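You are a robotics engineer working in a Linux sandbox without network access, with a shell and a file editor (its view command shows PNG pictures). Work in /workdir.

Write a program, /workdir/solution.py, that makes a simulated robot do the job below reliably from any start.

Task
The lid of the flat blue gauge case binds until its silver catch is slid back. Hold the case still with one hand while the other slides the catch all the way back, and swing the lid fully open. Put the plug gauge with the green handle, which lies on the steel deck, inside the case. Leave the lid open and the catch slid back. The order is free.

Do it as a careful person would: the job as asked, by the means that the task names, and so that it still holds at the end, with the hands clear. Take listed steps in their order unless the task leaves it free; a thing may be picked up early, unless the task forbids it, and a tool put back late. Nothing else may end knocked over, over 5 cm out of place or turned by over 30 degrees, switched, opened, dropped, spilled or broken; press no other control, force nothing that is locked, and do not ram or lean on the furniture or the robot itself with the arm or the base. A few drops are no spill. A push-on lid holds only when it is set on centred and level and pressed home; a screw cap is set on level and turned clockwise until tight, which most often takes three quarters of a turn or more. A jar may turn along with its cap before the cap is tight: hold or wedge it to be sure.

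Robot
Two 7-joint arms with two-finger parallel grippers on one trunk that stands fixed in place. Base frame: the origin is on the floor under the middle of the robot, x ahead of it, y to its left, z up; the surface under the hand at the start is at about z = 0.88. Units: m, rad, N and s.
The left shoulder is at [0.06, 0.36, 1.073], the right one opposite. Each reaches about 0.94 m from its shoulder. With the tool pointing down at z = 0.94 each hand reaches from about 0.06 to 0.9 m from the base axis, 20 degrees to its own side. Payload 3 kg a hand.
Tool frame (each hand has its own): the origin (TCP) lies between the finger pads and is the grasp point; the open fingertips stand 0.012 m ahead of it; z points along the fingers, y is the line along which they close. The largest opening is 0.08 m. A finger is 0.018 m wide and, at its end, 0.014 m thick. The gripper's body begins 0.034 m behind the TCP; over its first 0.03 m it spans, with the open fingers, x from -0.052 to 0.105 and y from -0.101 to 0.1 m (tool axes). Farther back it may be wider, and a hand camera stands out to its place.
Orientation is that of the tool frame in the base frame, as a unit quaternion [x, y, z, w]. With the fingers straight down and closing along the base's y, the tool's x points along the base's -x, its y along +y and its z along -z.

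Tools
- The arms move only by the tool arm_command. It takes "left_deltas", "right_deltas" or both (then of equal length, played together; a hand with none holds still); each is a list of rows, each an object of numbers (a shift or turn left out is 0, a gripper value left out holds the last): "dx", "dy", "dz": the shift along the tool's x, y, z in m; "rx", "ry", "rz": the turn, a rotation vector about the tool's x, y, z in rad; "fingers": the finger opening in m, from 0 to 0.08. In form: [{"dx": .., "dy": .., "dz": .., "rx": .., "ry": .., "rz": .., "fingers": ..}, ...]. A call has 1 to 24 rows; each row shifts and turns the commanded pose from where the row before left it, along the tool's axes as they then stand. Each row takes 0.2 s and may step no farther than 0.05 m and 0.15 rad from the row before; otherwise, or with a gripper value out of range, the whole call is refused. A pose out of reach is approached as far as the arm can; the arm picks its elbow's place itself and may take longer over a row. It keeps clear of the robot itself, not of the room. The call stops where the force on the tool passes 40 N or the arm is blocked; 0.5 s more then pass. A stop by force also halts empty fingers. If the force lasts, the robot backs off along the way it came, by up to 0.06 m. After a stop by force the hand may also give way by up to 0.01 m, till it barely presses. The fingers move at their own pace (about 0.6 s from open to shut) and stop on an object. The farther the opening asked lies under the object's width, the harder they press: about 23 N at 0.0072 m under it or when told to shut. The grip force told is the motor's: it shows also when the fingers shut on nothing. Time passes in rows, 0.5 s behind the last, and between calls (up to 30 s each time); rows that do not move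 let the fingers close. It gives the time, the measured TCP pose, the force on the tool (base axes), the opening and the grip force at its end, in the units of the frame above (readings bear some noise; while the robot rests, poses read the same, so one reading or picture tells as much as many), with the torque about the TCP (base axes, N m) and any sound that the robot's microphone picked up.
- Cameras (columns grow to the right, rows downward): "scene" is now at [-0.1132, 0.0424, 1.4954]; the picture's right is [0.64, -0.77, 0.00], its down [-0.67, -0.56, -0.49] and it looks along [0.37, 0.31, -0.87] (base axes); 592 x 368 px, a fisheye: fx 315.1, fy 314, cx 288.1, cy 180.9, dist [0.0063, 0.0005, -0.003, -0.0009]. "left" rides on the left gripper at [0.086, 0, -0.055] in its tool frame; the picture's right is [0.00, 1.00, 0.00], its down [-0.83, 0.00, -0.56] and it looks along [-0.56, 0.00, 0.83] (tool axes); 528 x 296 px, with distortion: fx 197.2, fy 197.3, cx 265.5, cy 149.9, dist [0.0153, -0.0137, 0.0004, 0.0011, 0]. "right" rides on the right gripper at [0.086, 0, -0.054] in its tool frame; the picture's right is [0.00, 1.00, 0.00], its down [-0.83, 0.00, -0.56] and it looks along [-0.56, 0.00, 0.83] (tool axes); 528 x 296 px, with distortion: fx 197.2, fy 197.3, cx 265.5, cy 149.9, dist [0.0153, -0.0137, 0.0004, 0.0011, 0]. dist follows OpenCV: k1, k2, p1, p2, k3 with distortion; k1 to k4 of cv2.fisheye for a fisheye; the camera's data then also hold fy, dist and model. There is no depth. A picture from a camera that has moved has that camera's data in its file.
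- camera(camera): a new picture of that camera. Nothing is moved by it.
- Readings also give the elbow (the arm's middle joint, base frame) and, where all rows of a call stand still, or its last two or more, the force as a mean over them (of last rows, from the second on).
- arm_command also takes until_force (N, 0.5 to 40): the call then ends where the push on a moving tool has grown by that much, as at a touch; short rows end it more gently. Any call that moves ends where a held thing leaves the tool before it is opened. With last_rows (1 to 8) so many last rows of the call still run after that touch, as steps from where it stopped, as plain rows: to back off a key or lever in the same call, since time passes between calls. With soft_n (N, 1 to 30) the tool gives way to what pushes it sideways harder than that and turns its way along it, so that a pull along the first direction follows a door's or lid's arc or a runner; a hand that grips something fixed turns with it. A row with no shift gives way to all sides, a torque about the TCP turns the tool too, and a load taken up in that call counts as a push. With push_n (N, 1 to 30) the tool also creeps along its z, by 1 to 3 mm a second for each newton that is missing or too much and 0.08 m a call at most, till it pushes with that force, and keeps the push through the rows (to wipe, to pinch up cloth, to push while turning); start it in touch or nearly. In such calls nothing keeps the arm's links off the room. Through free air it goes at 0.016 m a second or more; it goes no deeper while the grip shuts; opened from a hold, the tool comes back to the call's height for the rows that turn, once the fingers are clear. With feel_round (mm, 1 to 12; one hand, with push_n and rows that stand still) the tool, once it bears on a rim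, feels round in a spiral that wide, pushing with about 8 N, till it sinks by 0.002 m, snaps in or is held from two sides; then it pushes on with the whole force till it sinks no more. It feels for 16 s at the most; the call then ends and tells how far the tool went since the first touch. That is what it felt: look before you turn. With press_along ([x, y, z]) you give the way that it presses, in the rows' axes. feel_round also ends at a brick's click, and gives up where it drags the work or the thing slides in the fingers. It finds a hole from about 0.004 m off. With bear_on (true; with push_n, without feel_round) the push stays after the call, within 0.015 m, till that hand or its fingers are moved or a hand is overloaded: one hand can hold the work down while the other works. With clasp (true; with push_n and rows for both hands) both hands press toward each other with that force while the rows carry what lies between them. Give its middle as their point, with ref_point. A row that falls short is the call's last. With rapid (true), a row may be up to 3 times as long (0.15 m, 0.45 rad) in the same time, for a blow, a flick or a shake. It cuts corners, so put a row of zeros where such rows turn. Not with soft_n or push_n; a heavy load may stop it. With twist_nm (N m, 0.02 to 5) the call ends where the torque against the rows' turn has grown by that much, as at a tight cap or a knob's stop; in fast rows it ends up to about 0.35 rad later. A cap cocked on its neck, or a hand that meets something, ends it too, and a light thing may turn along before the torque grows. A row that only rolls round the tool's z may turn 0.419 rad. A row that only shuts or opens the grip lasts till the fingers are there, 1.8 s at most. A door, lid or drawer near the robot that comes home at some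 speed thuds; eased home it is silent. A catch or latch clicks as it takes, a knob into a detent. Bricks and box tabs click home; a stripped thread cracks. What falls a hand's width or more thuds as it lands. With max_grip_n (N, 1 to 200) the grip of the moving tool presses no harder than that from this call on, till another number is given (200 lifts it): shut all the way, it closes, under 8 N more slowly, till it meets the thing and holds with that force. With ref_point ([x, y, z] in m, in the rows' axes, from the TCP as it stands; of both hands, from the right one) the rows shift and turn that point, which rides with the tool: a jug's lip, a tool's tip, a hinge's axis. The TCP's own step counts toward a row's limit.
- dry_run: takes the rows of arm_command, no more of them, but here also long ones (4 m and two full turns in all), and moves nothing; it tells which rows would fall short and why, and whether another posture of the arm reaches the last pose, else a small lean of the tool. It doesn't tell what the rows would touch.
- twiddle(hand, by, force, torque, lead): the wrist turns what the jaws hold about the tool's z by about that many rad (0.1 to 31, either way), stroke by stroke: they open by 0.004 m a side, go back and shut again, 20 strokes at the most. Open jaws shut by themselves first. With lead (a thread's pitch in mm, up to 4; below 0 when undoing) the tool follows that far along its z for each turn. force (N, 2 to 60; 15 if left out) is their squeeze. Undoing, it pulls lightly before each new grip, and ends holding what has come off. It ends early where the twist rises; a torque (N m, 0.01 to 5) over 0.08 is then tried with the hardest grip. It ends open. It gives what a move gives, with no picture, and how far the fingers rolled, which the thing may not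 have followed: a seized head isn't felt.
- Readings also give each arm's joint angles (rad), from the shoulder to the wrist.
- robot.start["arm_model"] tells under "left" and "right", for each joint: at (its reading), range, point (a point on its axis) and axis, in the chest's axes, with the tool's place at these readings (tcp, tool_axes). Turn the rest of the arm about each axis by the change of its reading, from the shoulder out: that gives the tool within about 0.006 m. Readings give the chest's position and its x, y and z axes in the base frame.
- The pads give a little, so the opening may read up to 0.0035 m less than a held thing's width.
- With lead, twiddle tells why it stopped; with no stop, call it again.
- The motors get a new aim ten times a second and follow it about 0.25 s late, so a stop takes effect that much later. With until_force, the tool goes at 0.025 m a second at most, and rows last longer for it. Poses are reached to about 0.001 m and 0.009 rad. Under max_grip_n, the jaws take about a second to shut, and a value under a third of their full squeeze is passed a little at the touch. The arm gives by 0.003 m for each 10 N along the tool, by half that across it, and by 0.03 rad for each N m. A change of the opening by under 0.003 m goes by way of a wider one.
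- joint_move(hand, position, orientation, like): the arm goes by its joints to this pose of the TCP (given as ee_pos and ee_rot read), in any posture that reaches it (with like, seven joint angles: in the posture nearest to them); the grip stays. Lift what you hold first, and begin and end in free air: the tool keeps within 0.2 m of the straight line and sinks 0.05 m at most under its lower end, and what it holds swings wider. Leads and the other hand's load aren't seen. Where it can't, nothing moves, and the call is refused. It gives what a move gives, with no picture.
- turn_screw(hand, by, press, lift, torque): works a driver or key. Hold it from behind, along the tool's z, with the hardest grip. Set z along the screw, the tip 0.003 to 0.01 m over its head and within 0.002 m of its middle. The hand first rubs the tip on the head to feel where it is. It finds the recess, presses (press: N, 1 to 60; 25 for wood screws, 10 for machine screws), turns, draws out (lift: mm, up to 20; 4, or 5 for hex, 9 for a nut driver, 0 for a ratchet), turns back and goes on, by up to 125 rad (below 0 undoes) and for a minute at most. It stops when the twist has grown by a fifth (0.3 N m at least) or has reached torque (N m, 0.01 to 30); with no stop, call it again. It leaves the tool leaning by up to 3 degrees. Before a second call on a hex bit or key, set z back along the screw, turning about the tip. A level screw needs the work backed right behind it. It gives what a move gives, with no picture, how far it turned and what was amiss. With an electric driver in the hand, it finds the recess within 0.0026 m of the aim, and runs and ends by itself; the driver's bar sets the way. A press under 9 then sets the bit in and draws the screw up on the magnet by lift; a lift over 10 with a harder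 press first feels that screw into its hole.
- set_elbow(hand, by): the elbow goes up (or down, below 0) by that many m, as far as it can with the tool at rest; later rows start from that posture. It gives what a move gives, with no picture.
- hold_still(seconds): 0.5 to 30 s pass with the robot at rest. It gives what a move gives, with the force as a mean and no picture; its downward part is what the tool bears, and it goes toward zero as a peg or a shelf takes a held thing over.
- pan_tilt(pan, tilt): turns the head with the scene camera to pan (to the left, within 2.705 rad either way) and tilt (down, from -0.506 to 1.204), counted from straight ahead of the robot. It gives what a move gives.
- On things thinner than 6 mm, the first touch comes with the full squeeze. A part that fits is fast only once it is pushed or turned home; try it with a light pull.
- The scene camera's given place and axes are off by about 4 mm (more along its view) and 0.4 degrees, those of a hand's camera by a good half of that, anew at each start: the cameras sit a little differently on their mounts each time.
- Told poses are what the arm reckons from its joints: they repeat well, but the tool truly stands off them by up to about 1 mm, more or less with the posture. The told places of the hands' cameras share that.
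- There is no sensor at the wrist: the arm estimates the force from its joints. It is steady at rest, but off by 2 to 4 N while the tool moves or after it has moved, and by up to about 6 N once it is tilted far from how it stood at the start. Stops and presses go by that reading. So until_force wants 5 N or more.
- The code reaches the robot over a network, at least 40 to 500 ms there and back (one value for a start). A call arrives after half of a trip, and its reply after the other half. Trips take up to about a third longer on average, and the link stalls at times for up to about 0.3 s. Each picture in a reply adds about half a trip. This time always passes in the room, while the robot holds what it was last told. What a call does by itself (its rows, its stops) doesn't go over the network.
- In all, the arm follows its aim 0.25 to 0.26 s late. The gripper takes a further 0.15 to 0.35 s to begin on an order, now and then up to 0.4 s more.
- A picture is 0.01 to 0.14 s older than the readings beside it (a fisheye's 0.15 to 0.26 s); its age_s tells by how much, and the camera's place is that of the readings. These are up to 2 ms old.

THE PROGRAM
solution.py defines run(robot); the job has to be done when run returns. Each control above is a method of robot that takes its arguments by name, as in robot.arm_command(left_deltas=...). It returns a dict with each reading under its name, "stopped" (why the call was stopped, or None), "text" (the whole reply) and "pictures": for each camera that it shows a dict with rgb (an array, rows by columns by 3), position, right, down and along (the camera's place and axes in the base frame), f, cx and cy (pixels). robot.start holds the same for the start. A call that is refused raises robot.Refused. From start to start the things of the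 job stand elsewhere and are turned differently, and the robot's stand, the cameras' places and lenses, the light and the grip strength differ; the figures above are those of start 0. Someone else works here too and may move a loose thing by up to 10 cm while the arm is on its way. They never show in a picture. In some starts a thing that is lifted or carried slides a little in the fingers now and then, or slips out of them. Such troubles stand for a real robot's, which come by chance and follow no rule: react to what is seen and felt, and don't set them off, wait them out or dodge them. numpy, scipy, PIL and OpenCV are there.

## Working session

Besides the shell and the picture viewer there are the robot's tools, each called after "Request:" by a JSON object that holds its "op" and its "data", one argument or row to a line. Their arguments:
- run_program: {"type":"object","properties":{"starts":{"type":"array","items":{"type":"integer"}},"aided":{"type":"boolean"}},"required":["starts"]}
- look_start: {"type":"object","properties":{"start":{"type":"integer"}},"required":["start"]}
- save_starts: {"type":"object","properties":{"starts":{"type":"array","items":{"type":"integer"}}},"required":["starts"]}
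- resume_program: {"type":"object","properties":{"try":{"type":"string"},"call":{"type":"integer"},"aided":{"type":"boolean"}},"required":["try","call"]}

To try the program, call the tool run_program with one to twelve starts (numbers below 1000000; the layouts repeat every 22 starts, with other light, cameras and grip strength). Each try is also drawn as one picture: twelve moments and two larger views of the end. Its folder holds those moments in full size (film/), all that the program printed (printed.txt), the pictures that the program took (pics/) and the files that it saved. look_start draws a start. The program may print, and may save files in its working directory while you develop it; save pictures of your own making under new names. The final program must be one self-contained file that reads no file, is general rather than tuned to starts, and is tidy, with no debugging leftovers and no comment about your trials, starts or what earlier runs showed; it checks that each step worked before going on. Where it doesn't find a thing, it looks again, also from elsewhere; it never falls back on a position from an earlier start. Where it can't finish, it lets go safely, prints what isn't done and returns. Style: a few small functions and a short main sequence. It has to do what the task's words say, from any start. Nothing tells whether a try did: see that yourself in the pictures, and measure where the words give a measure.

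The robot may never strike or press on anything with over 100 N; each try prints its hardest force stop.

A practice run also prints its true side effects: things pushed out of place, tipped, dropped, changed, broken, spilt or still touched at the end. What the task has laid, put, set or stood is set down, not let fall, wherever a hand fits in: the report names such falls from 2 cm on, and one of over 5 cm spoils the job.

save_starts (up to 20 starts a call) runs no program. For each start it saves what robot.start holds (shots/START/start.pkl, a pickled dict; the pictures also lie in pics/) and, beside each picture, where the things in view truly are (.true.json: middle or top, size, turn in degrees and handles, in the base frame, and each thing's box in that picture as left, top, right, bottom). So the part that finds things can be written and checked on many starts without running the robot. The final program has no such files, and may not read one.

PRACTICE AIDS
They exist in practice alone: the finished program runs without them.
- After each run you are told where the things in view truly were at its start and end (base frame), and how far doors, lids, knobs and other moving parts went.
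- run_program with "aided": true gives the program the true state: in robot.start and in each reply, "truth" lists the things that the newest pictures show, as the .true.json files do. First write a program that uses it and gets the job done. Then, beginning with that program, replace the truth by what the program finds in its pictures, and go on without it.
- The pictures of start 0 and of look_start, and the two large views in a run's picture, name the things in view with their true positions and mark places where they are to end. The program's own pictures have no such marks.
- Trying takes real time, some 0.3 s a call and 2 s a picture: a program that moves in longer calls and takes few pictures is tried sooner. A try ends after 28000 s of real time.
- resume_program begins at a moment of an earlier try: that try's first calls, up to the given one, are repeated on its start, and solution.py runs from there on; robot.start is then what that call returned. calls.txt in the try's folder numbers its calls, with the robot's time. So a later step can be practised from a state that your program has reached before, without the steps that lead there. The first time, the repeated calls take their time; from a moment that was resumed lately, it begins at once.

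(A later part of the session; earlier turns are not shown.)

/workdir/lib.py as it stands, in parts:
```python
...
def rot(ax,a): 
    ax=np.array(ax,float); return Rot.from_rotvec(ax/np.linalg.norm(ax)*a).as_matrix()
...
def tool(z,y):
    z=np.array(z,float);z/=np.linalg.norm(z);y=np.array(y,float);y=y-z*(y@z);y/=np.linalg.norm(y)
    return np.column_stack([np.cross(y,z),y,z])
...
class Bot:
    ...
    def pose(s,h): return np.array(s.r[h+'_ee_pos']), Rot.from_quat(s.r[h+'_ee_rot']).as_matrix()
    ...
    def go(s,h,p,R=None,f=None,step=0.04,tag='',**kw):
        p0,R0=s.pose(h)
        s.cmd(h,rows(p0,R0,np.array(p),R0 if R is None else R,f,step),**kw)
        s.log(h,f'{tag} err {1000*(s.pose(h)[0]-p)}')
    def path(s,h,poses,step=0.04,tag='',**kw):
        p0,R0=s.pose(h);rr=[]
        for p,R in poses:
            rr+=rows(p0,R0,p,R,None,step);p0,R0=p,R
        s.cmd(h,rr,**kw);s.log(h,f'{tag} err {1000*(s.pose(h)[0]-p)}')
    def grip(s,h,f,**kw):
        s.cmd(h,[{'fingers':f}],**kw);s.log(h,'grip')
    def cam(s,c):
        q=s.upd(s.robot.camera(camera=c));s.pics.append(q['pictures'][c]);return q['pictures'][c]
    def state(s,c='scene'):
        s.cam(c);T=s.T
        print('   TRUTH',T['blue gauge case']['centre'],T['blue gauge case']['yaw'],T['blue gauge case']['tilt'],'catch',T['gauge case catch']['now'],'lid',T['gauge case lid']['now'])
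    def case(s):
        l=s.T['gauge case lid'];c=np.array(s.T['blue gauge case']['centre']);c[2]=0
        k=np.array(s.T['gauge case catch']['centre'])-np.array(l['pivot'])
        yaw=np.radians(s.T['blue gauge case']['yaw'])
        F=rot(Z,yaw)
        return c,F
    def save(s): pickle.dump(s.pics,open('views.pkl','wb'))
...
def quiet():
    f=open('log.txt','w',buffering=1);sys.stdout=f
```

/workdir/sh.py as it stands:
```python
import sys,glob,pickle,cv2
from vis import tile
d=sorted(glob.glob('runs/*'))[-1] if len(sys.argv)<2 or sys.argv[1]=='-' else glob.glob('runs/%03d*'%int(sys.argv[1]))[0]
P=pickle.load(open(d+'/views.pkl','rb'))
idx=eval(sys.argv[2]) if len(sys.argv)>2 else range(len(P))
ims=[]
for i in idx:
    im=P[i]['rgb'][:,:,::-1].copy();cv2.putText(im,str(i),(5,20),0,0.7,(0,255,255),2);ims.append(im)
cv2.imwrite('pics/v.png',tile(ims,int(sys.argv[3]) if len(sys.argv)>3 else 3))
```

View /workdir/pics/v.png

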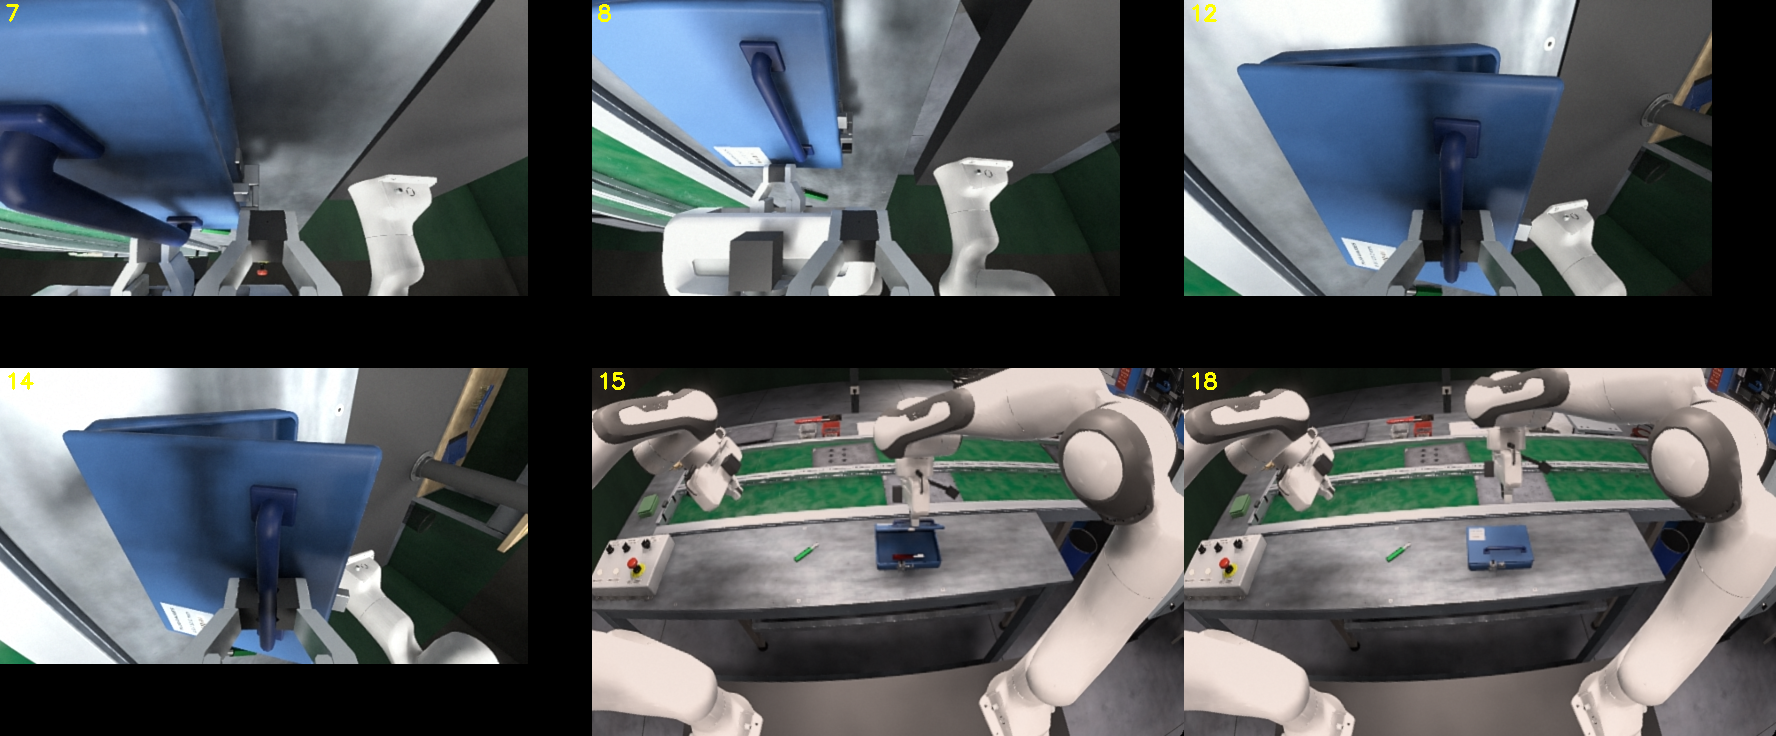

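```bash
cd /workdir; sed -n 24,34p runs/008_start20/calls.txt; cat > solution.py <<'E'
import sys; sys.path.insert(0,'/workdir')
from lib import *
def run(robot):
    quiet();b=Bot(robot)
    b.state('scene')
    c,F=b.case();X,Y=F[:,0],F[:,1]
    P=lambda x,y,z:c+F@np.array([x,y,z])
    H=P(-0.065,0,0.908)
    def onlid(a,p): return H+rot(-Y,np.radians(a))@(p-H)
    tau=np.radians(28)
    zt=-np.cos(tau)*Z-np.sin(tau)*X; out=np.cos(tau)*X-np.sin(tau)*Z
    R0=tool(zt,X)
    if R0[1,0]>0: R0=tool(zt,-X)
    K=P(0.069,0.003,0.911); w=0.07
    def tcp(k,d=0.009,w=w): return k-out*w/2+zt*(d-0.012)
    b.go('right',tcp(K)+0.012*X+0.06*Z,R0,w)
    b.cam('right')
    b.go('right',tcp(K)+0.012*X,R0,w)
    b.cam('right')
    b.go('right',tcp(K)-0.001*X,R0,step=0.005)
    b.state('right')
    for a0,a1 in ((0,10),(10,20),(20,40),(40,60)):
        b.path('right',[(tcp(onlid(a,K),d=0.009+max(0,a-30)/30*0.012),R0) for a in np.arange(a0+5,a1+1,5)])
        b.state('right')
    b.cam('scene')
    b.save()
E
```

```text
24 25.1 s camera
25 26.3 s arm_command
26 28.9 s arm_command
27 30.4 s arm_command
28 31.4 s arm_command
29 32.8 s arm_command
30 33.0 s camera
31 34.5 s arm_command
32 34.8 s camera
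33 35.1 s camera
34 36.6 s arm_command
```

Request:
{"op": "resume_program", "data": {
  "try": "008_start20",
  "call": 26,
  "aided": true
}}

```text
start 20: the program ran to its end; ended at 42 s after 16 calls; force stops 0; side effects: gauge case lid is still touched; picture: runs/009_start20/film.png
truly, at the start (base frame, m): blue gauge case middle [0.444, -0.129, 0.894], turned 178.0 degrees; gauge case catch middle [0.374, -0.126, 0.905], slid to 0.0 (shut 0.0, open 0.022); gauge case lid middle [0.443, -0.13, 0.913], turned to -0.0 degrees (shut 0.0, open 105.0); green plug gauge middle [0.47, 0.136, 0.887], turned -138.0 degrees; empty graphite tray middle [0.718, -0.22, 0.883], turned -180.0 degrees
truly, at the end (base frame, m): blue gauge case middle [0.455, -0.128, 0.894], turned 177.0 degrees; gauge case catch middle [0.387, -0.103, 0.905], slid to 0.022 (shut 0.0, open 0.022); gauge case lid middle [0.488, -0.13, 0.967], turned to 56.9 degrees (shut 0.0, open 105.0); green plug gauge middle [0.47, 0.136, 0.887], turned -138.0 degrees; red plug gauge middle [0.428, -0.127, 0.89], turned 177.0 degrees; empty graphite tray middle [0.718, -0.22, 0.883], turned -180.0 degrees; belt speed dial middle [0.495, 0.64, 0.946], turned to 0.0 degrees (shut -90.0, open 90.0); belt emergency stop middle [0.405, 0.64, 0.961], slid to 0.0 (shut 0.0, open 0.008)
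truly, parts that move: gauge case catch slides from 0 (shut) to 22 (open) mm: 0 at the start, 0 to 22 on the way, 22 at the end; gauge case lid turns from 0 (shut) to 105 (open) degrees: -0 at the start, -0 to 57 on the way, 56.9 at the end; belt speed dial turns from -90 (shut) to 90 (open) degrees: 0 at the start, 0 to 0 on the way, 0 at the end; belt emergency stop slides from 0 (shut) to 8 (open) mm: 0 at the start, 0 to 0 on the way, 0 at the end
```

```bash
cd /workdir; cat $(ls -d runs/* | tail -1)/log.txt | cut -c1-150; python3 sh.py - "range(1,9)"
```

```text
   TRUTH [0.444, -0.128, 0.894] 177.0 0 catch 0.022 lid -0.0
 err [ 0.2917 -0.8997 -0.3803] right t 30.9 [0.3927, -0.1292, 0.9897] F [-3.3, -1.1, 0.4] w 0.0703 0.1 stop  []
 err [-0.5083  0.9003  0.9197] right t 32.5 [0.3919, -0.1274, 0.931] F [-2.3, 0.0, 0.6] w 0.0703 0.1 stop  []
 err [ 0.0095  0.3807 -1.0803] right t 34.1 [0.4054, -0.1286, 0.929] F [-1.1, 0.1, 0.8] w 0.0706 0.1 stop  []
   TRUTH [0.446, -0.128, 0.894] 177.0 0 catch 0.022 lid 0.0
 err [-0.4451 -0.4378  0.8964] right t 35.6 [0.4065, -0.1295, 0.9542] F [-3.2, 0.5, 0.9] w 0.0706 0.5 stop  []
   TRUTH [0.447, -0.128, 0.894] 177.0 0 catch 0.022 lid 9.4
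 err [ 0.1133  0.605  -0.5301] right t 37.1 [0.4136, -0.1288, 0.9752] F [-0.9, -0.3, 0.1] w 0.0706 0.2 stop  []
   TRUTH [0.449, -0.128, 0.894] 177.0 0 catch 0.022 lid 18.3
 err [ 0.     -0.2317  0.3198] right t 39.0 [0.4395, -0.131, 1.0123] F [-2.6, 0.0, 1.2] w 0.0706 0.0 stop  []
   TRUTH [0.454, -0.128, 0.894] 177.0 0 catch 0.022 lid 36.7
 err [ 0.5795 -0.1343  0.0676] right t 40.9 [0.4801, -0.133, 1.0341] F [-2.7, 1.0, 1.2] w 0.0703 0.4 stop  []
   TRUTH [0.455, -0.128, 0.894] 177.0 0 catch 0.022 lid 56.9
```

View /workdir/pics/v.png

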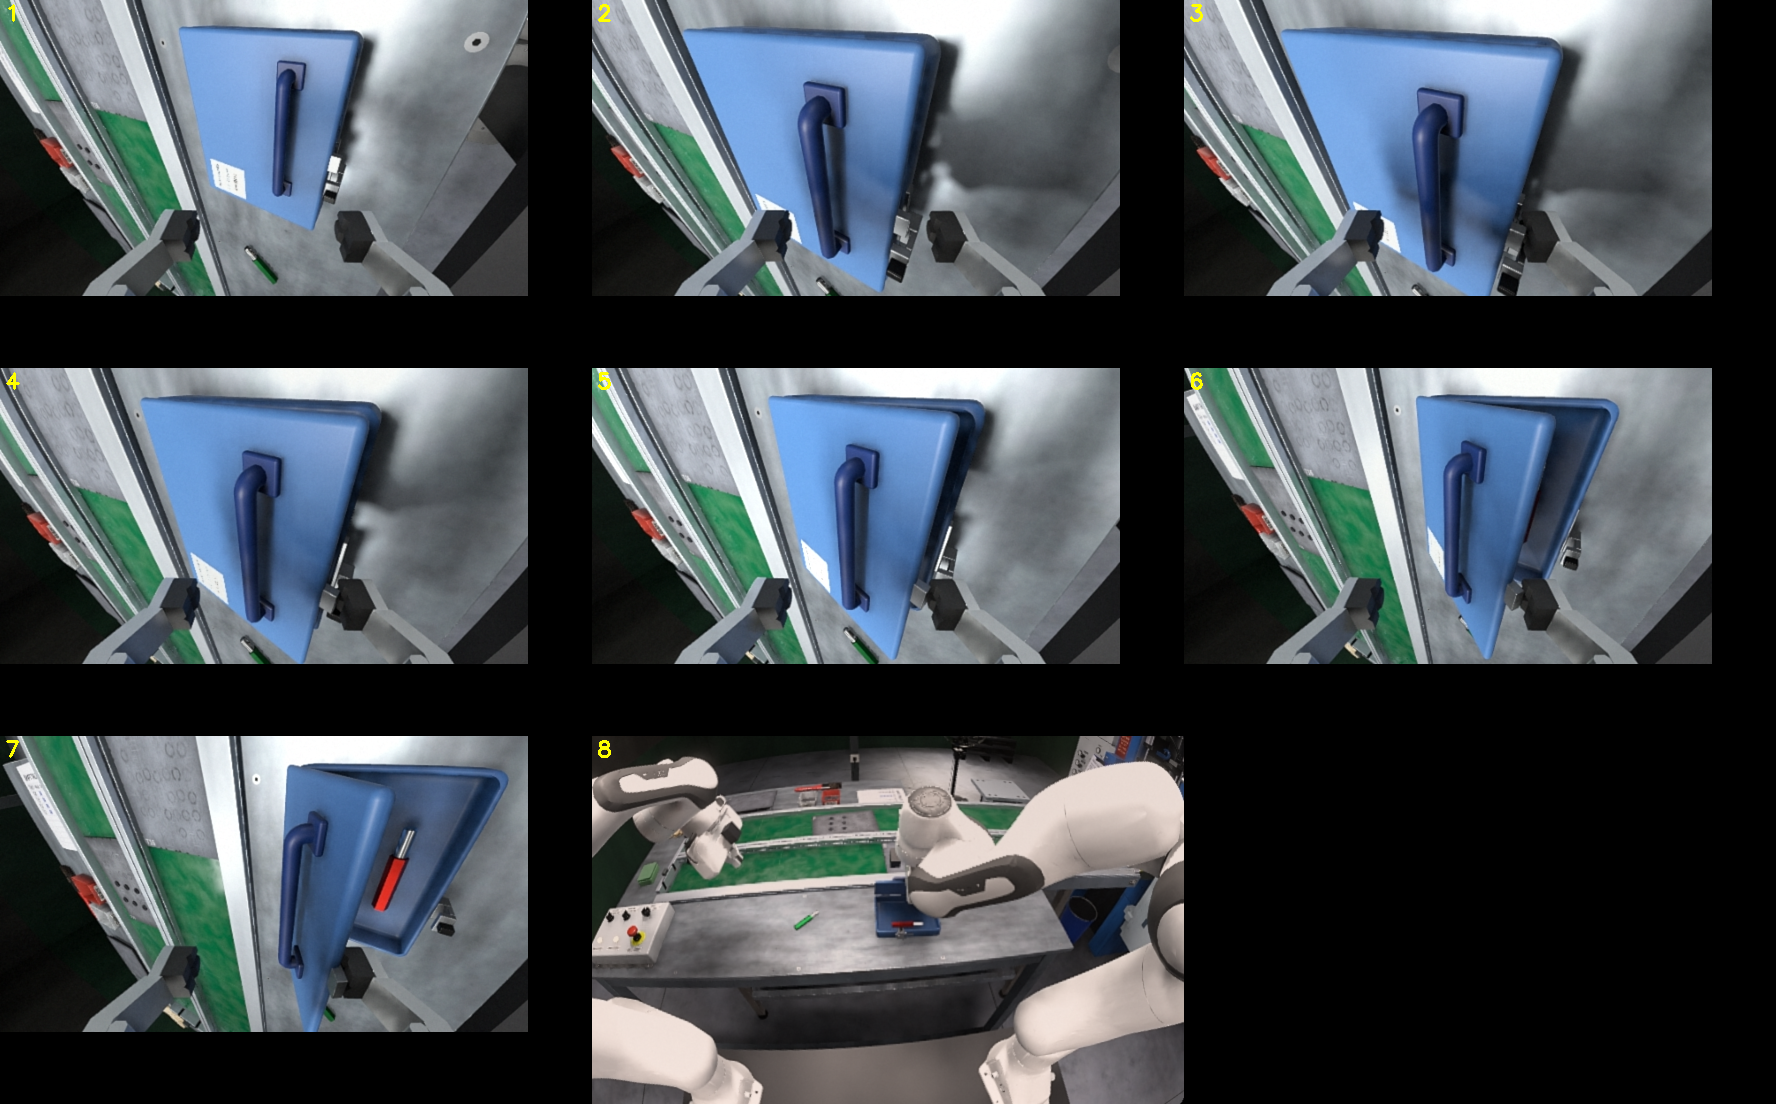

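```bash
cd /workdir; cat > solution.py <<'E'
import sys; sys.path.insert(0,'/workdir')
from lib import *
def run(robot):
    quiet();b=Bot(robot)
    b.state('scene')
    c,F=b.case();X,Y=F[:,0],F[:,1]
    P=lambda x,y,z:c+F@np.array([x,y,z])
    H=P(-0.065,0,0.908)
    def onlid(a,p): return H+rot(-Y,np.radians(a))@(p-H)
    K=P(0.069,0.003,0.911)
    def hand(a,tau,d,w):
        tau=np.radians(tau)
        zt=-np.cos(tau)*Z-np.sin(tau)*X; out=np.cos(tau)*X-np.sin(tau)*Z
        return onlid(a,K)-out*w/2+zt*(d-0.012),tool(zt,-X)
    w=0.07
    p,R=hand(0,32,0.009,w)
    b.go('right',p+0.012*X+0.06*Z,R,w)
    b.go('right',p+0.012*X,R,w)
    b.go('right',p-0.001*X,R,step=0.005)
    b.state('right')
    H=H-0.002*X;K=K-0.002*X
    f=lambda a:hand(a,np.interp(a,[0,12,30,60],[32,46,46,22]),np.interp(a,[0,14,35],[0.009,0.009,0.022]),w)
    b.path('right',[f(a) for a in np.arange(3,22,3)])
    b.state('right')
    b.path('right',[f(a) for a in np.arange(24,61,4)])
    b.state('right')
    b.grip('right',0.03)
    b.state('right')
    b.path('right',[hand(a,np.interp(a,[69,102],[22,-10]),0.022,0.03) for a in np.arange(72,103,3)])
    b.state('right')
    p,R=b.pose('right')
    b.grip('right',0.05)
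    b.go('right',p-0.06*R[:,2])
    b.state('scene')
    b.go('right',P(0.0,0,1.08),tool(-Z,X))
    b.state('right')
    for tgt,az,pitch,dist in ((P(0,0,0.89),0,0.3,0.25),(P(0.0,0,0.89),0,0.0,0.3),(P(0,0,0.9),1.0,0.2,0.27)):
        R=Rot.from_euler('z',az).as_matrix()@Rot.from_euler('y',pitch).as_matrix()@D
        cam=tgt-R@np.array([-0.56,0,0.83])*dist
        b.go('right',cam-R@np.array([0.086,0,-0.055]),R)
        b.state('right')
    print(b.T)
    b.go('right',np.array([0.5,-0.35,1.1]),D,0.0)
    for x in (0.56,0.62,0.66):
        b.go('right',np.array([x,-0.35,0.95]),D)
        b.go('right',np.array([x,-0.35,0.885]),D,step=0.005,until_force=6,tag='PROBE')
        b.go('right',np.array([x,-0.35,0.95]),D)
    b.save()
E
```

```text
(no output)
```

Request:
{"op": "resume_program", "data": {
  "try": "008_start20",
  "call": 26,
  "aided": true
}}

```text
start 20: the program ran to its end; ended at 75 s after 38 calls; force stops 0; side effects: none; picture: runs/010_start20/film.png
truly, at the start (base frame, m): blue gauge case middle [0.444, -0.129, 0.894], turned 178.0 degrees; gauge case catch middle [0.374, -0.126, 0.905], slid to 0.0 (shut 0.0, open 0.022); gauge case lid middle [0.443, -0.13, 0.913], turned to -0.0 degrees (shut 0.0, open 105.0); green plug gauge middle [0.47, 0.136, 0.887], turned -138.0 degrees; empty graphite tray middle [0.718, -0.22, 0.883], turned -180.0 degrees
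truly, at the end (base frame, m): blue gauge case middle [0.454, -0.129, 0.894], turned 177.0 degrees; gauge case catch middle [0.385, -0.103, 0.905], slid to 0.022 (shut 0.0, open 0.022); gauge case lid middle [0.453, -0.13, 0.913], turned to -0.0 degrees (shut 0.0, open 105.0); green plug gauge middle [0.47, 0.136, 0.887], turned -138.0 degrees; empty graphite tray middle [0.718, -0.22, 0.883], turned -180.0 degrees; belt speed dial middle [0.495, 0.64, 0.946], turned to 0.0 degrees (shut -90.0, open 90.0); belt emergency stop middle [0.405, 0.64, 0.961], slid to 0.0 (shut 0.0, open 0.008)
truly, parts that move: gauge case catch slides from 0 (shut) to 22 (open) mm: 0 at the start, 0 to 22 on the way, 22 at the end; gauge case lid turns from 0 (shut) to 105 (open) degrees: -0 at the start, -0 to 57 on the way, -0 at the end; belt speed dial turns from -90 (shut) to 90 (open) degrees: 0 at the start, 0 to 0 on the way, 0 at the end; belt emergency stop slides from 0 (shut) to 8 (open) mm: 0 at the start, 0 to 0 on the way, 0 at the end
```

```bash
cd /workdir; cat $(ls -d runs/* | tail -1)/log.txt | cut -c1-170; python3 sh.py - "range(2,11)"
```

```text
   TRUTH [0.444, -0.128, 0.894] 177.0 0 catch 0.022 lid -0.0
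 err [-0.1074 -0.0731  0.4087] right t 34.9 [0.3909, -0.1283, 0.9925] F [-2.4, 1.9, 1.1] w 0.0703 0.0 stop  []
 err [ 0.2926 -0.2731 -0.7913] right t 36.3 [0.3913, -0.1285, 0.9313] F [-2.7, -0.4, 0.1] w 0.0703 0.0 stop  []
 err [-1.2896  0.7073  0.1087] right t 37.7 [0.4027, -0.1282, 0.9322] F [-2.7, 0.2, 0.6] w 0.0706 0.9 stop  []
   TRUTH [0.446, -0.128, 0.894] 177.0 0 catch 0.022 lid 0.0
 err [ 1.066   0.0341 -0.1727] right t 40.2 [0.4132, -0.1293, 0.9829] F [-3.2, 1.6, 0.1] w 0.0706 0.4 stop  []
   TRUTH [0.452, -0.129, 0.894] 177.0 0 catch 0.022 lid 20.3
 err [-20.1854   0.0263  -7.5868] right t 42.9 [0.4624, -0.133, 1.0218] F [-3.4, 1.7, 0.2] w 0.0706 0.4 stop  ['ar as the arm can: row 8 (row 8: joint 5, 6 at its end (1 
   TRUTH [0.454, -0.129, 0.894] 177.0 0 catch 0.022 lid 48.2
grip right t 44.6 [0.4623, -0.133, 1.0215] F [-3.7, 1.1, 0.5] w 0.0304 0.2 stop  []
   TRUTH [0.454, -0.129, 0.894] 177.0 0 catch 0.022 lid 56.6
 err [-91.1213   3.5963  -4.4952] right t 45.8 [0.4634, -0.1332, 1.0215] F [-2.0, 1.3, -0.7] w 0.0304 0.3 stop  ['ar as the arm can: row 1 (row 1: joint 5, 6 at its end (
   TRUTH [0.454, -0.129, 0.894] 177.0 0 catch 0.022 lid 57.0
grip right t 47.5 [0.4634, -0.1331, 1.0214] F [-2.5, 1.2, -0.2] w 0.0505 0.3 stop  []
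 err [ 24.5202  -1.9721 -46.4711] right t 48.5 [0.4578, -0.1337, 1.0269] F [-2.7, 0.7, 0.8] w 0.0505 0.0 stop  ['ar as the arm can: row 1 (row 1: joint 5, 6 at its end (1
   TRUTH [0.454, -0.129, 0.894] 177.0 0 catch 0.022 lid 52.1
 err [  9.5  -4.2 -37. ] right t 51.9 [0.4535, -0.1322, 1.043] F [-2.4, 0.9, 2.3] w 0.0505 0.0 stop  ['far as the arm can: row 8 (row 8: joint 5, 6 at its end (1 is at th
   TRUTH [0.454, -0.129, 0.894] 177.0 0 catch 0.022 lid -0.0
 err [15.0213 -4.2    -9.9469] right t 53.2 [0.4525, -0.1322, 1.0417] F [-1.0, -0.4, 1.8] w 0.0505 0.1 stop  ['ar as the arm can: row 1 (row 1: joint 5, 6 at its end (1 i
   TRUTH [0.454, -0.129, 0.894] 177.0 0 catch 0.022 lid -0.0
 err [ 89.9  -4.6 -42.3] right t 54.5 [0.4519, -0.1326, 1.0417] F [-1.1, 0.8, 2.0] w 0.0505 0.0 stop  ['ar as the arm can: row 1 (row 1: joint 5, 6 at its end (1 is at th
   TRUTH [0.454, -0.129, 0.894] 177.0 0 catch 0.022 lid -0.0
 err [ 23.3741  20.8011 -38.1825] right t 55.7 [0.451, -0.1327, 1.0405] F [-2.3, 0.6, 1.5] w 0.0505 0.0 stop  ['ar as the arm can: row 1 (row 1: joint 5, 6 at its end (1 
   TRUTH [0.454, -0.129, 0.894] 177.0 0 catch 0.022 lid -0.0
{'blue gauge case': {'name': 'blue gauge case', 'centre': [0.454, -0.129, 0.894], 'size': [0.13, 0.164, 0.028], 'yaw': 177.0, 'tilt': 0, 'foot_top_z': [0.88, 0.908]}, 'ga
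 err [-48.4 213.9 -59.3] right t 57.7 [0.4516, -0.1361, 1.0407] F [-2.4, 0.9, 3.0] w 0.0 28.6 stop  ['ar as the arm can: row 1 (row 1: joint 5, 6 at its end (1 is at the 
 err [-103.1  203.2   84.1] right t 58.7 [0.4569, -0.1468, 1.0341] F [-2.1, 0.9, 2.0] w 0.0 28.5 stop  ['far as the arm can: row 1 (row 1: joint 5, 6 at its end (1 is at 
PROBE err [-77.1 139.4 105.5] right t 64.8 [0.4829, -0.2106, 0.9905] F [-2.6, 0.9, 0.5] w 0.0 28.5 stop  ['ar as the arm can: row 6 (row 6: joint 5, 6 at its end (1 is at
 err [-75.3 135.6  39.5] right t 65.8 [0.4847, -0.2144, 0.9895] F [-1.6, 0.7, 1.2] w 0.0 28.2 stop  ['ar as the arm can: row 1 (row 1: joint 5, 6 at its end (1 is at the 
 err [-132.4  131.9   39.5] right t 66.7 [0.4876, -0.2181, 0.9895] F [-2.3, -0.9, 1.3] w 0.0 28.7 stop  ['ar as the arm can: row 1 (row 1: joint 5, 6 at its end (1 is at 
PROBE err [-122.   119.    98.4] right t 69.4 [0.498, -0.231, 0.9834] F [-2.5, -0.4, 2.2] w 0.0 28.4 stop  ['ar as the arm can: row 3 (row 3: joint 5, 6 at its end (1 is 
 err [-119.1  115.5   33.2] right t 70.3 [0.5009, -0.2345, 0.9832] F [-1.8, 0.1, 2.1] w 0.0 28.6 stop  ['ar as the arm can: row 1 (row 1: joint 5, 6 at its end (1 is at t
 err [-156.5  113.2   33.2] right t 71.3 [0.5035, -0.2368, 0.9832] F [-2.0, 1.3, 0.6] w 0.0 28.7 stop  ['ar as the arm can: row 1 (row 1: joint 5, 6 at its end (1 is at t
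PROBE err [-147.3  105.2   94. ] right t 73.5 [0.5127, -0.2448, 0.979] F [-2.1, 1.2, 1.5] w 0.0 28.7 stop  ['ar as the arm can: row 2 (row 2: joint 5, 6 at its end (1 is 
 err [-145.2  103.2   29. ] right t 74.5 [0.5148, -0.2468, 0.979] F [-1.4, -0.3, 0.8] w 0.0 28.6 stop  ['ar as the arm can: row 1 (row 1: joint 5, 6 at its end (1 is at t
```

View /workdir/pics/v.png

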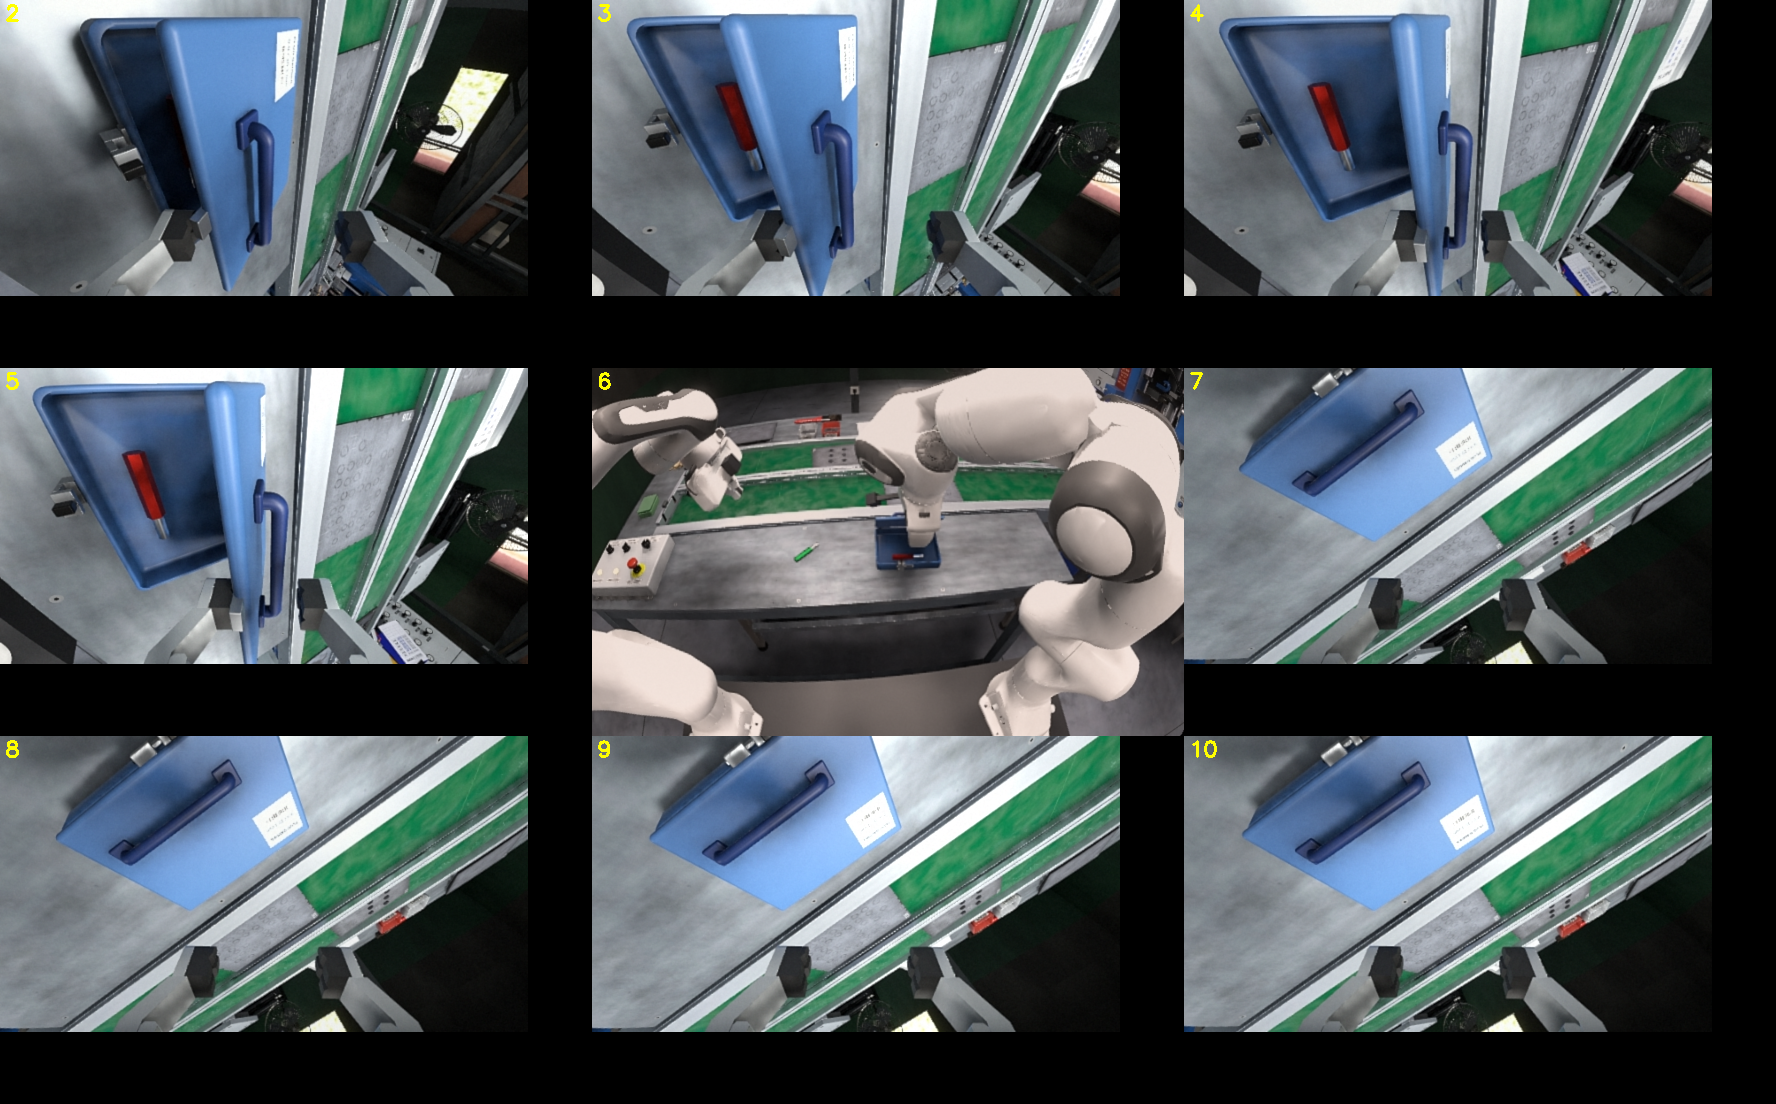

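```bash
cd /workdir; cat > kin.py <<'E'
import numpy as np
from scipy.spatial.transform import Rotation as Rot
def spin(v):
    a=np.linalg.norm(v)
    if a<1e-12: return np.eye(3)
    x,y,z=v/a;K=np.array([[0,-z,y],[z,0,-x],[-y,x,0]])
    return np.eye(3)+np.sin(a)*K+(1-np.cos(a))*K@K
class Kin:
    def __init__(s,start,h):
        m=start['arm_model'][h];o=np.array(start['chest position'])
        s.q0=np.array(m['at']);s.lim=np.array(m['range']);s.pt=np.array(m['point'])+o;s.ax=np.array(m['axis'])
        s.tcp=np.array(m['tcp'])+o;s.R=np.array(m['tool_axes']).T
    def fk(s,q):
        R=np.eye(3);t=np.zeros(3);P=[];A=[]
        for p,a,d in zip(s.pt,s.ax,q-s.q0):
            P.append(R@p+t);A.append(R@a);R=R@spin(a*d);t=P[-1]-R@p
        p=R@s.tcp+t;P=np.array(P);A=np.array(A)
        return p,R@s.R,np.vstack([np.cross(A,p-P).T,A.T]),P
    def ik(s,q,p,R,it=30,w=0.0):
        q=q.copy()
        for i in range(it):
            p1,R1,J,_=s.fk(q)
            e=np.r_[p-p1,Rot.from_matrix(R@R1.T).as_rotvec()]
            if np.abs(e).max()<1e-4 and w==0: break
            Ji=J.T@np.linalg.inv(J@J.T+1e-4*np.eye(6))
            dq=Ji@e+w*(np.eye(7)-Ji@J)@(np.array([0,0,-q[2],0,-q[4],0,0]))
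            q=np.clip(q+dq*min(1,0.3/np.abs(dq).max()),*s.lim.T)
        return q,np.abs(e).max()
E
python3 - <<'E'
import pickle,re
from kin import *
np.set_printoptions(precision=3,suppress=True,linewidth=160)
d=pickle.load(open('shots/20/start.pkl','rb'))
k=Kin(d,'left')
q=np.array([0.536, 0.272, 0.236, 2.157, 0.44, 0.613, -1.21])
p,R,J,P=k.fk(q);print(p,Rot.from_matrix(R).as_quat(),P)
# real: [0.4665, -0.0689, 0.9303] [0.713, 0.679, -0.151, 0.083]
for w in (0,0.3):
    qq=k.q0.copy();p0,R0,_,_=k.fk(qq);rv=Rot.from_matrix(R@R0.T).as_rotvec()
    for t in np.linspace(0,1,12): qq,e=k.ik(qq,p0+t*(p-p0),spin(rv*t)@R0,w=w)
    print(w,qq,e)
for s in range(0,12):
    d=pickle.load(open(f'shots/{s}/start.pkl','rb'));print(d['left_joint angles'],d['right_joint angles'],d['chest position'])
E
```

```text
[ 0.466 -0.069  0.93 ] [ 0.714  0.679 -0.151  0.082] [[ 0.06   0.36   1.073]
 [ 0.06   0.36   1.073]
 [ 0.133  0.317  1.377]
 [ 0.19   0.261  1.356]
 [ 0.407  0.032  1.122]
 [ 0.407  0.032  1.122]
 [ 0.477 -0.037  1.024]]
0 [ 0.533  0.272  0.239  2.157  0.439  0.613 -1.209] 2.2385829500022513e-05
0.3 [ 0.581  0.27   0.191  2.155  0.459  0.618 -1.223] 2.436446798162907e-05
[-0.134, -0.541, -0.03, 2.402, -0.016, 1.283, -0.155] [0.527, 0.124, 0.084, 1.689, -0.01, 1.328, 0.614] [-0.0001, 0.0001, 1.0731]
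[0.333, -0.281, 0.162, 1.979, 0.045, 1.44, 0.485] [0.113, -0.281, 0.093, 2.208, 0.028, 1.213, 0.194] [0.0003, 0.0001, 1.073]
[0.475, 0.012, 0.154, 1.653, -0.002, 1.477, 0.628] [0.042, -0.531, -0.035, 2.407, -0.019, 1.265, 0.017] [-0.0001, 0.0002, 1.0729]
[0.267, -0.005, 0.084, 1.796, 0.0, 1.351, 0.351] [0.103, -0.108, 0.063, 1.874, 0.007, 1.374, 0.164] [-0.0, 0.0, 1.0732]
[0.066, -0.061, 0.11, 1.934, 0.007, 1.267, 0.173] [0.133, -0.45, 0.119, 2.22, 0.052, 1.368, 0.227] [-0.0, -0.0002, 1.0729]
[0.112, -0.202, 0.096, 1.983, 0.019, 1.361, 0.201] [0.162, 0.026, 0.087, 1.824, -0.002, 1.293, 0.251] [-0.0, -0.0002, 1.0729]
[0.38, 0.103, 0.093, 1.639, -0.009, 1.4, 0.473] [-0.066, -0.436, -0.035, 2.21, -0.016, 1.368, -0.096] [-0.0001, -0.0001, 1.0732]
[0.26, -0.176, 0.089, 1.998, 0.016, 1.318, 0.344] [-0.005, -0.464, 0.079, 2.189, 0.035, 1.417, 0.061] [0.0001, 0.0, 1.0731]
[-0.251, -0.321, 0.014, 2.243, 0.002, 1.222, -0.241] [0.431, 0.162, 0.108, 1.693, -0.019, 1.286, 0.543] [0.0, -0.0, 1.0731]
[0.737, -0.412, 0.12, 2.22, 0.049, 1.332, 0.836] [-0.145, -0.4, -0.04, 2.22, -0.014, 1.325, -0.175] [-0.0001, 0.0001, 1.073]
[0.094, -0.155, 0.054, 2.042, 0.009, 1.253, 0.143] [0.183, 0.01, 0.094, 1.712, -0.002, 1.419, 0.278] [-0.0002, -0.0002, 1.073]
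[0.082, -0.365, 0.119, 2.25, 0.044, 1.255, 0.178] [0.187, -0.267, 0.155, 2.187, 0.042, 1.22, 0.323] [-0.0, 0.0, 1.0729]
```

```bash
cd /workdir; python3 - <<'E'
s=open('solution.py').read()
s=s.replace("tool(zt,-X)","tool(zt,X if np.cross(X,zt)[1]<0 else -X)")
a=s.index("    H=H-0.002*X");e=s.index("    b.grip('right',0.03)")
s=s[:a]+'''    f=lambda a:hand(a,np.interp(a,[0,30,60],[32,32,22]),np.interp(a,[0,25,50],[0.009,0.009,0.022]),w)
    b.path('right',[f(a) for a in np.arange(3,13,3)])
    b.state('right');print(b.r['right_joint angles'])
    b.path('right',[f(a) for a in np.arange(15,25,3)])
    b.state('right')
    b.path('right',[f(a) for a in np.arange(28,61,4)])
    b.state('right')
'''+s[e:]
s=s.replace("b.go('right',p-0.001*X,R,step=0.005)","b.go('right',p,R,step=0.005)").replace("    print(b.T)\n","")
open('solution.py','w').write(s)
E
```

```text
(no output)
```

Request:
{"op": "resume_program", "data": {
  "try": "008_start20",
  "call": 26,
  "aided": true
}}

```text
start 20: the program ran to its end; ended at 78 s after 36 calls; force stops 1, the hardest at 40 N; side effects: none; picture: runs/011_start20/film.png
truly, at the start (base frame, m): blue gauge case middle [0.444, -0.129, 0.894], turned 178.0 degrees; gauge case catch middle [0.374, -0.126, 0.905], slid to 0.0 (shut 0.0, open 0.022); gauge case lid middle [0.443, -0.13, 0.913], turned to -0.0 degrees (shut 0.0, open 105.0); green plug gauge middle [0.47, 0.136, 0.887], turned -138.0 degrees; empty graphite tray middle [0.718, -0.22, 0.883], turned -180.0 degrees
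truly, at the end (base frame, m): blue gauge case middle [0.457, -0.129, 0.894], turned 177.0 degrees; gauge case catch middle [0.388, -0.104, 0.905], slid to 0.022 (shut 0.0, open 0.022); gauge case lid middle [0.535, -0.134, 0.973], turned to 98.2 degrees (shut 0.0, open 105.0); green plug gauge middle [0.47, 0.136, 0.887], turned -138.0 degrees; empty graphite tray middle [0.718, -0.22, 0.883], turned -180.0 degrees; red plug gauge middle [0.429, -0.128, 0.89], turned 177.0 degrees; belt speed dial middle [0.495, 0.64, 0.946], turned to 0.0 degrees (shut -90.0, open 90.0); belt emergency stop middle [0.405, 0.64, 0.961], slid to 0.0 (shut 0.0, open 0.008)
truly, parts that move: gauge case catch slides from 0 (shut) to 22 (open) mm: 0 at the start, 0 to 22 on the way, 22 at the end; gauge case lid turns from 0 (shut) to 105 (open) degrees: -0 at the start, -0 to 98.2 on the way, 98.2 at the end; belt speed dial turns from -90 (shut) to 90 (open) degrees: 0 at the start, 0 to 0 on the way, 0 at the end; belt emergency stop slides from 0 (shut) to 8 (open) mm: 0 at the start, 0 to 0 on the way, 0 at the end
```

```bash
cd /workdir; cat $(ls -d runs/* | tail -1)/log.txt | cut -c1-140; python3 sh.py - "range(3,12)"
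```

```text
   TRUTH [0.444, -0.128, 0.894] 177.0 0 catch 0.022 lid -0.0
 err [-0.3074 -0.6731 -0.3913] right t 31.1 [0.3907, -0.1289, 0.9917] F [-3.6, -1.0, 0.0] w 0.0703 0.1 stop  []
 err [-0.1074  1.6269  0.0087] right t 32.4 [0.3909, -0.1266, 0.9321] F [-2.2, 0.2, 1.6] w 0.0703 0.1 stop  []
 err [-0.191  -0.5451 -0.0913] right t 33.7 [0.4028, -0.1294, 0.932] F [-1.1, 2.4, -0.6] w 0.0706 0.3 stop  []
   TRUTH [0.445, -0.128, 0.894] 177.0 0 catch 0.022 lid -0.0
 err [ 0.5619 -0.0592 -0.3859] right t 35.5 [0.4071, -0.1291, 0.9595] F [-2.1, 0.9, 0.4] w 0.0706 0.2 stop  []
   TRUTH [0.448, -0.128, 0.894] 177.0 0 catch 0.022 lid 11.0
[-0.11, -0.417, 0.761, 2.882, -0.464, 0.164, -0.405]
 err [-0.3786  0.4251  0.2653] right t 37.5 [0.4154, -0.1291, 0.9866] F [-1.4, 0.7, -0.4] w 0.0706 0.5 stop  []
   TRUTH [0.45, -0.128, 0.894] 177.0 0 catch 0.022 lid 22.5
 err [-0.7881 -0.6784  0.5132] right t 40.4 [0.4798, -0.1336, 1.0299] F [-3.3, 1.2, -0.2] w 0.0706 0.2 stop  []
   TRUTH [0.457, -0.129, 0.894] 177.0 0 catch 0.022 lid 55.8
grip right t 42.0 [0.4797, -0.1337, 1.0298] F [-3.3, 0.7, -0.5] w 0.0304 0.3 stop  []
   TRUTH [0.457, -0.129, 0.894] 177.0 0 catch 0.022 lid 64.4
 err [0.6759 0.9916 0.4048] right t 45.3 [0.5532, -0.1357, 1.0264] F [-1.9, -0.1, 0.9] w 0.0304 0.0 stop  []
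   TRUTH [0.457, -0.129, 0.894] 177.0 0 catch 0.022 lid 98.2
grip right t 46.9 [0.5531, -0.1358, 1.0264] F [-1.1, -0.2, -0.1] w 0.0505 0.1 stop  []
 err [ 0.1569 -0.2739 -0.147 ] right t 48.0 [0.564, -0.1364, 1.0853] F [0.0, -1.0, -0.2] w 0.0505 0.1 stop  []
   TRUTH [0.457, -0.129, 0.894] 177.0 0 catch 0.022 lid 98.2
 err [-0.1  0.8  0.2] right t 50.1 [0.4439, -0.1272, 1.0802] F [-2.2, -0.7, 2.3] w 0.0505 0.0 stop  []
   TRUTH [0.457, -0.129, 0.894] 177.0 0 catch 0.022 lid 98.2
 err [ 0.3213 -0.2     0.2531] right t 53.7 [0.4378, -0.1282, 1.0519] F [-1.5, -0.1, 0.8] w 0.0505 0.0 stop  []
   TRUTH [0.457, -0.129, 0.894] 177.0 0 catch 0.022 lid 98.2
 err [ 0.8 -1.1 -1.2] right t 55.4 [0.3628, -0.1291, 1.0828] F [-0.7, 0.6, 0.5] w 0.0505 0.0 stop  []
   TRUTH [0.457, -0.129, 0.894] 177.0 0 catch 0.022 lid 98.2
 err [-0.5259  0.5011  1.2175] right t 58.0 [0.4271, -0.153, 1.0799] F [-1.8, 0.4, 1.5] w 0.0505 0.1 stop  []
   TRUTH [0.457, -0.129, 0.894] 177.0 0 catch 0.022 lid 98.2
 err [0.  0.1 0.2] right t 60.7 [0.5, -0.3499, 1.1002] F [-2.4, 0.6, 1.4] w 0.0 28.6 stop  []
 err [-0.2  0.   0. ] right t 62.4 [0.5598, -0.35, 0.95] F [-2.4, 0.6, 1.2] w 0.0 28.5 stop  []
PROBE err [-0.2 -0.4  7.7] right t 65.9 [0.5598, -0.3504, 0.8927] F [-2.5, 0.9, 2.0] w 0.0102 0.1 stop stopped in row 14 (right hand): the f
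 err [ 0.3 -0.2 -0.1] right t 67.1 [0.5603, -0.3502, 0.9499] F [-1.2, 0.4, 1.9] w 0.0 0.0 stop  []
 err [0.3 0.1 0. ] right t 68.2 [0.6203, -0.3499, 0.95] F [-1.9, -0.2, 0.9] w 0.0 0.1 stop  []
PROBE err [-0.2 -0.1 22.5] right t 71.1 [0.6198, -0.3501, 0.9075] F [-1.9, 1.0, 1.1] w 0.0 0.1 stop stopped in row 11 (right hand): the forc
 err [-0.4  0.8 -0.1] right t 72.5 [0.6196, -0.3492, 0.9499] F [-2.2, 0.9, 1.5] w 0.0 0.0 stop  []
 err [ 0. -1.  0.] right t 73.6 [0.66, -0.351, 0.95] F [-2.9, 1.4, 1.5] w 0.0 0.0 stop  []
PROBE err [ 0.2  0.6 13.4] right t 76.9 [0.6602, -0.3494, 0.8984] F [-2.3, -0.5, 1.7] w 0.0 0.1 stop stopped in row 13 (right hand): the for
 err [0.4 0.6 0. ] right t 78.1 [0.6604, -0.3494, 0.95] F [-0.4, -0.6, 1.3] w 0.0 0.0 stop  []
```

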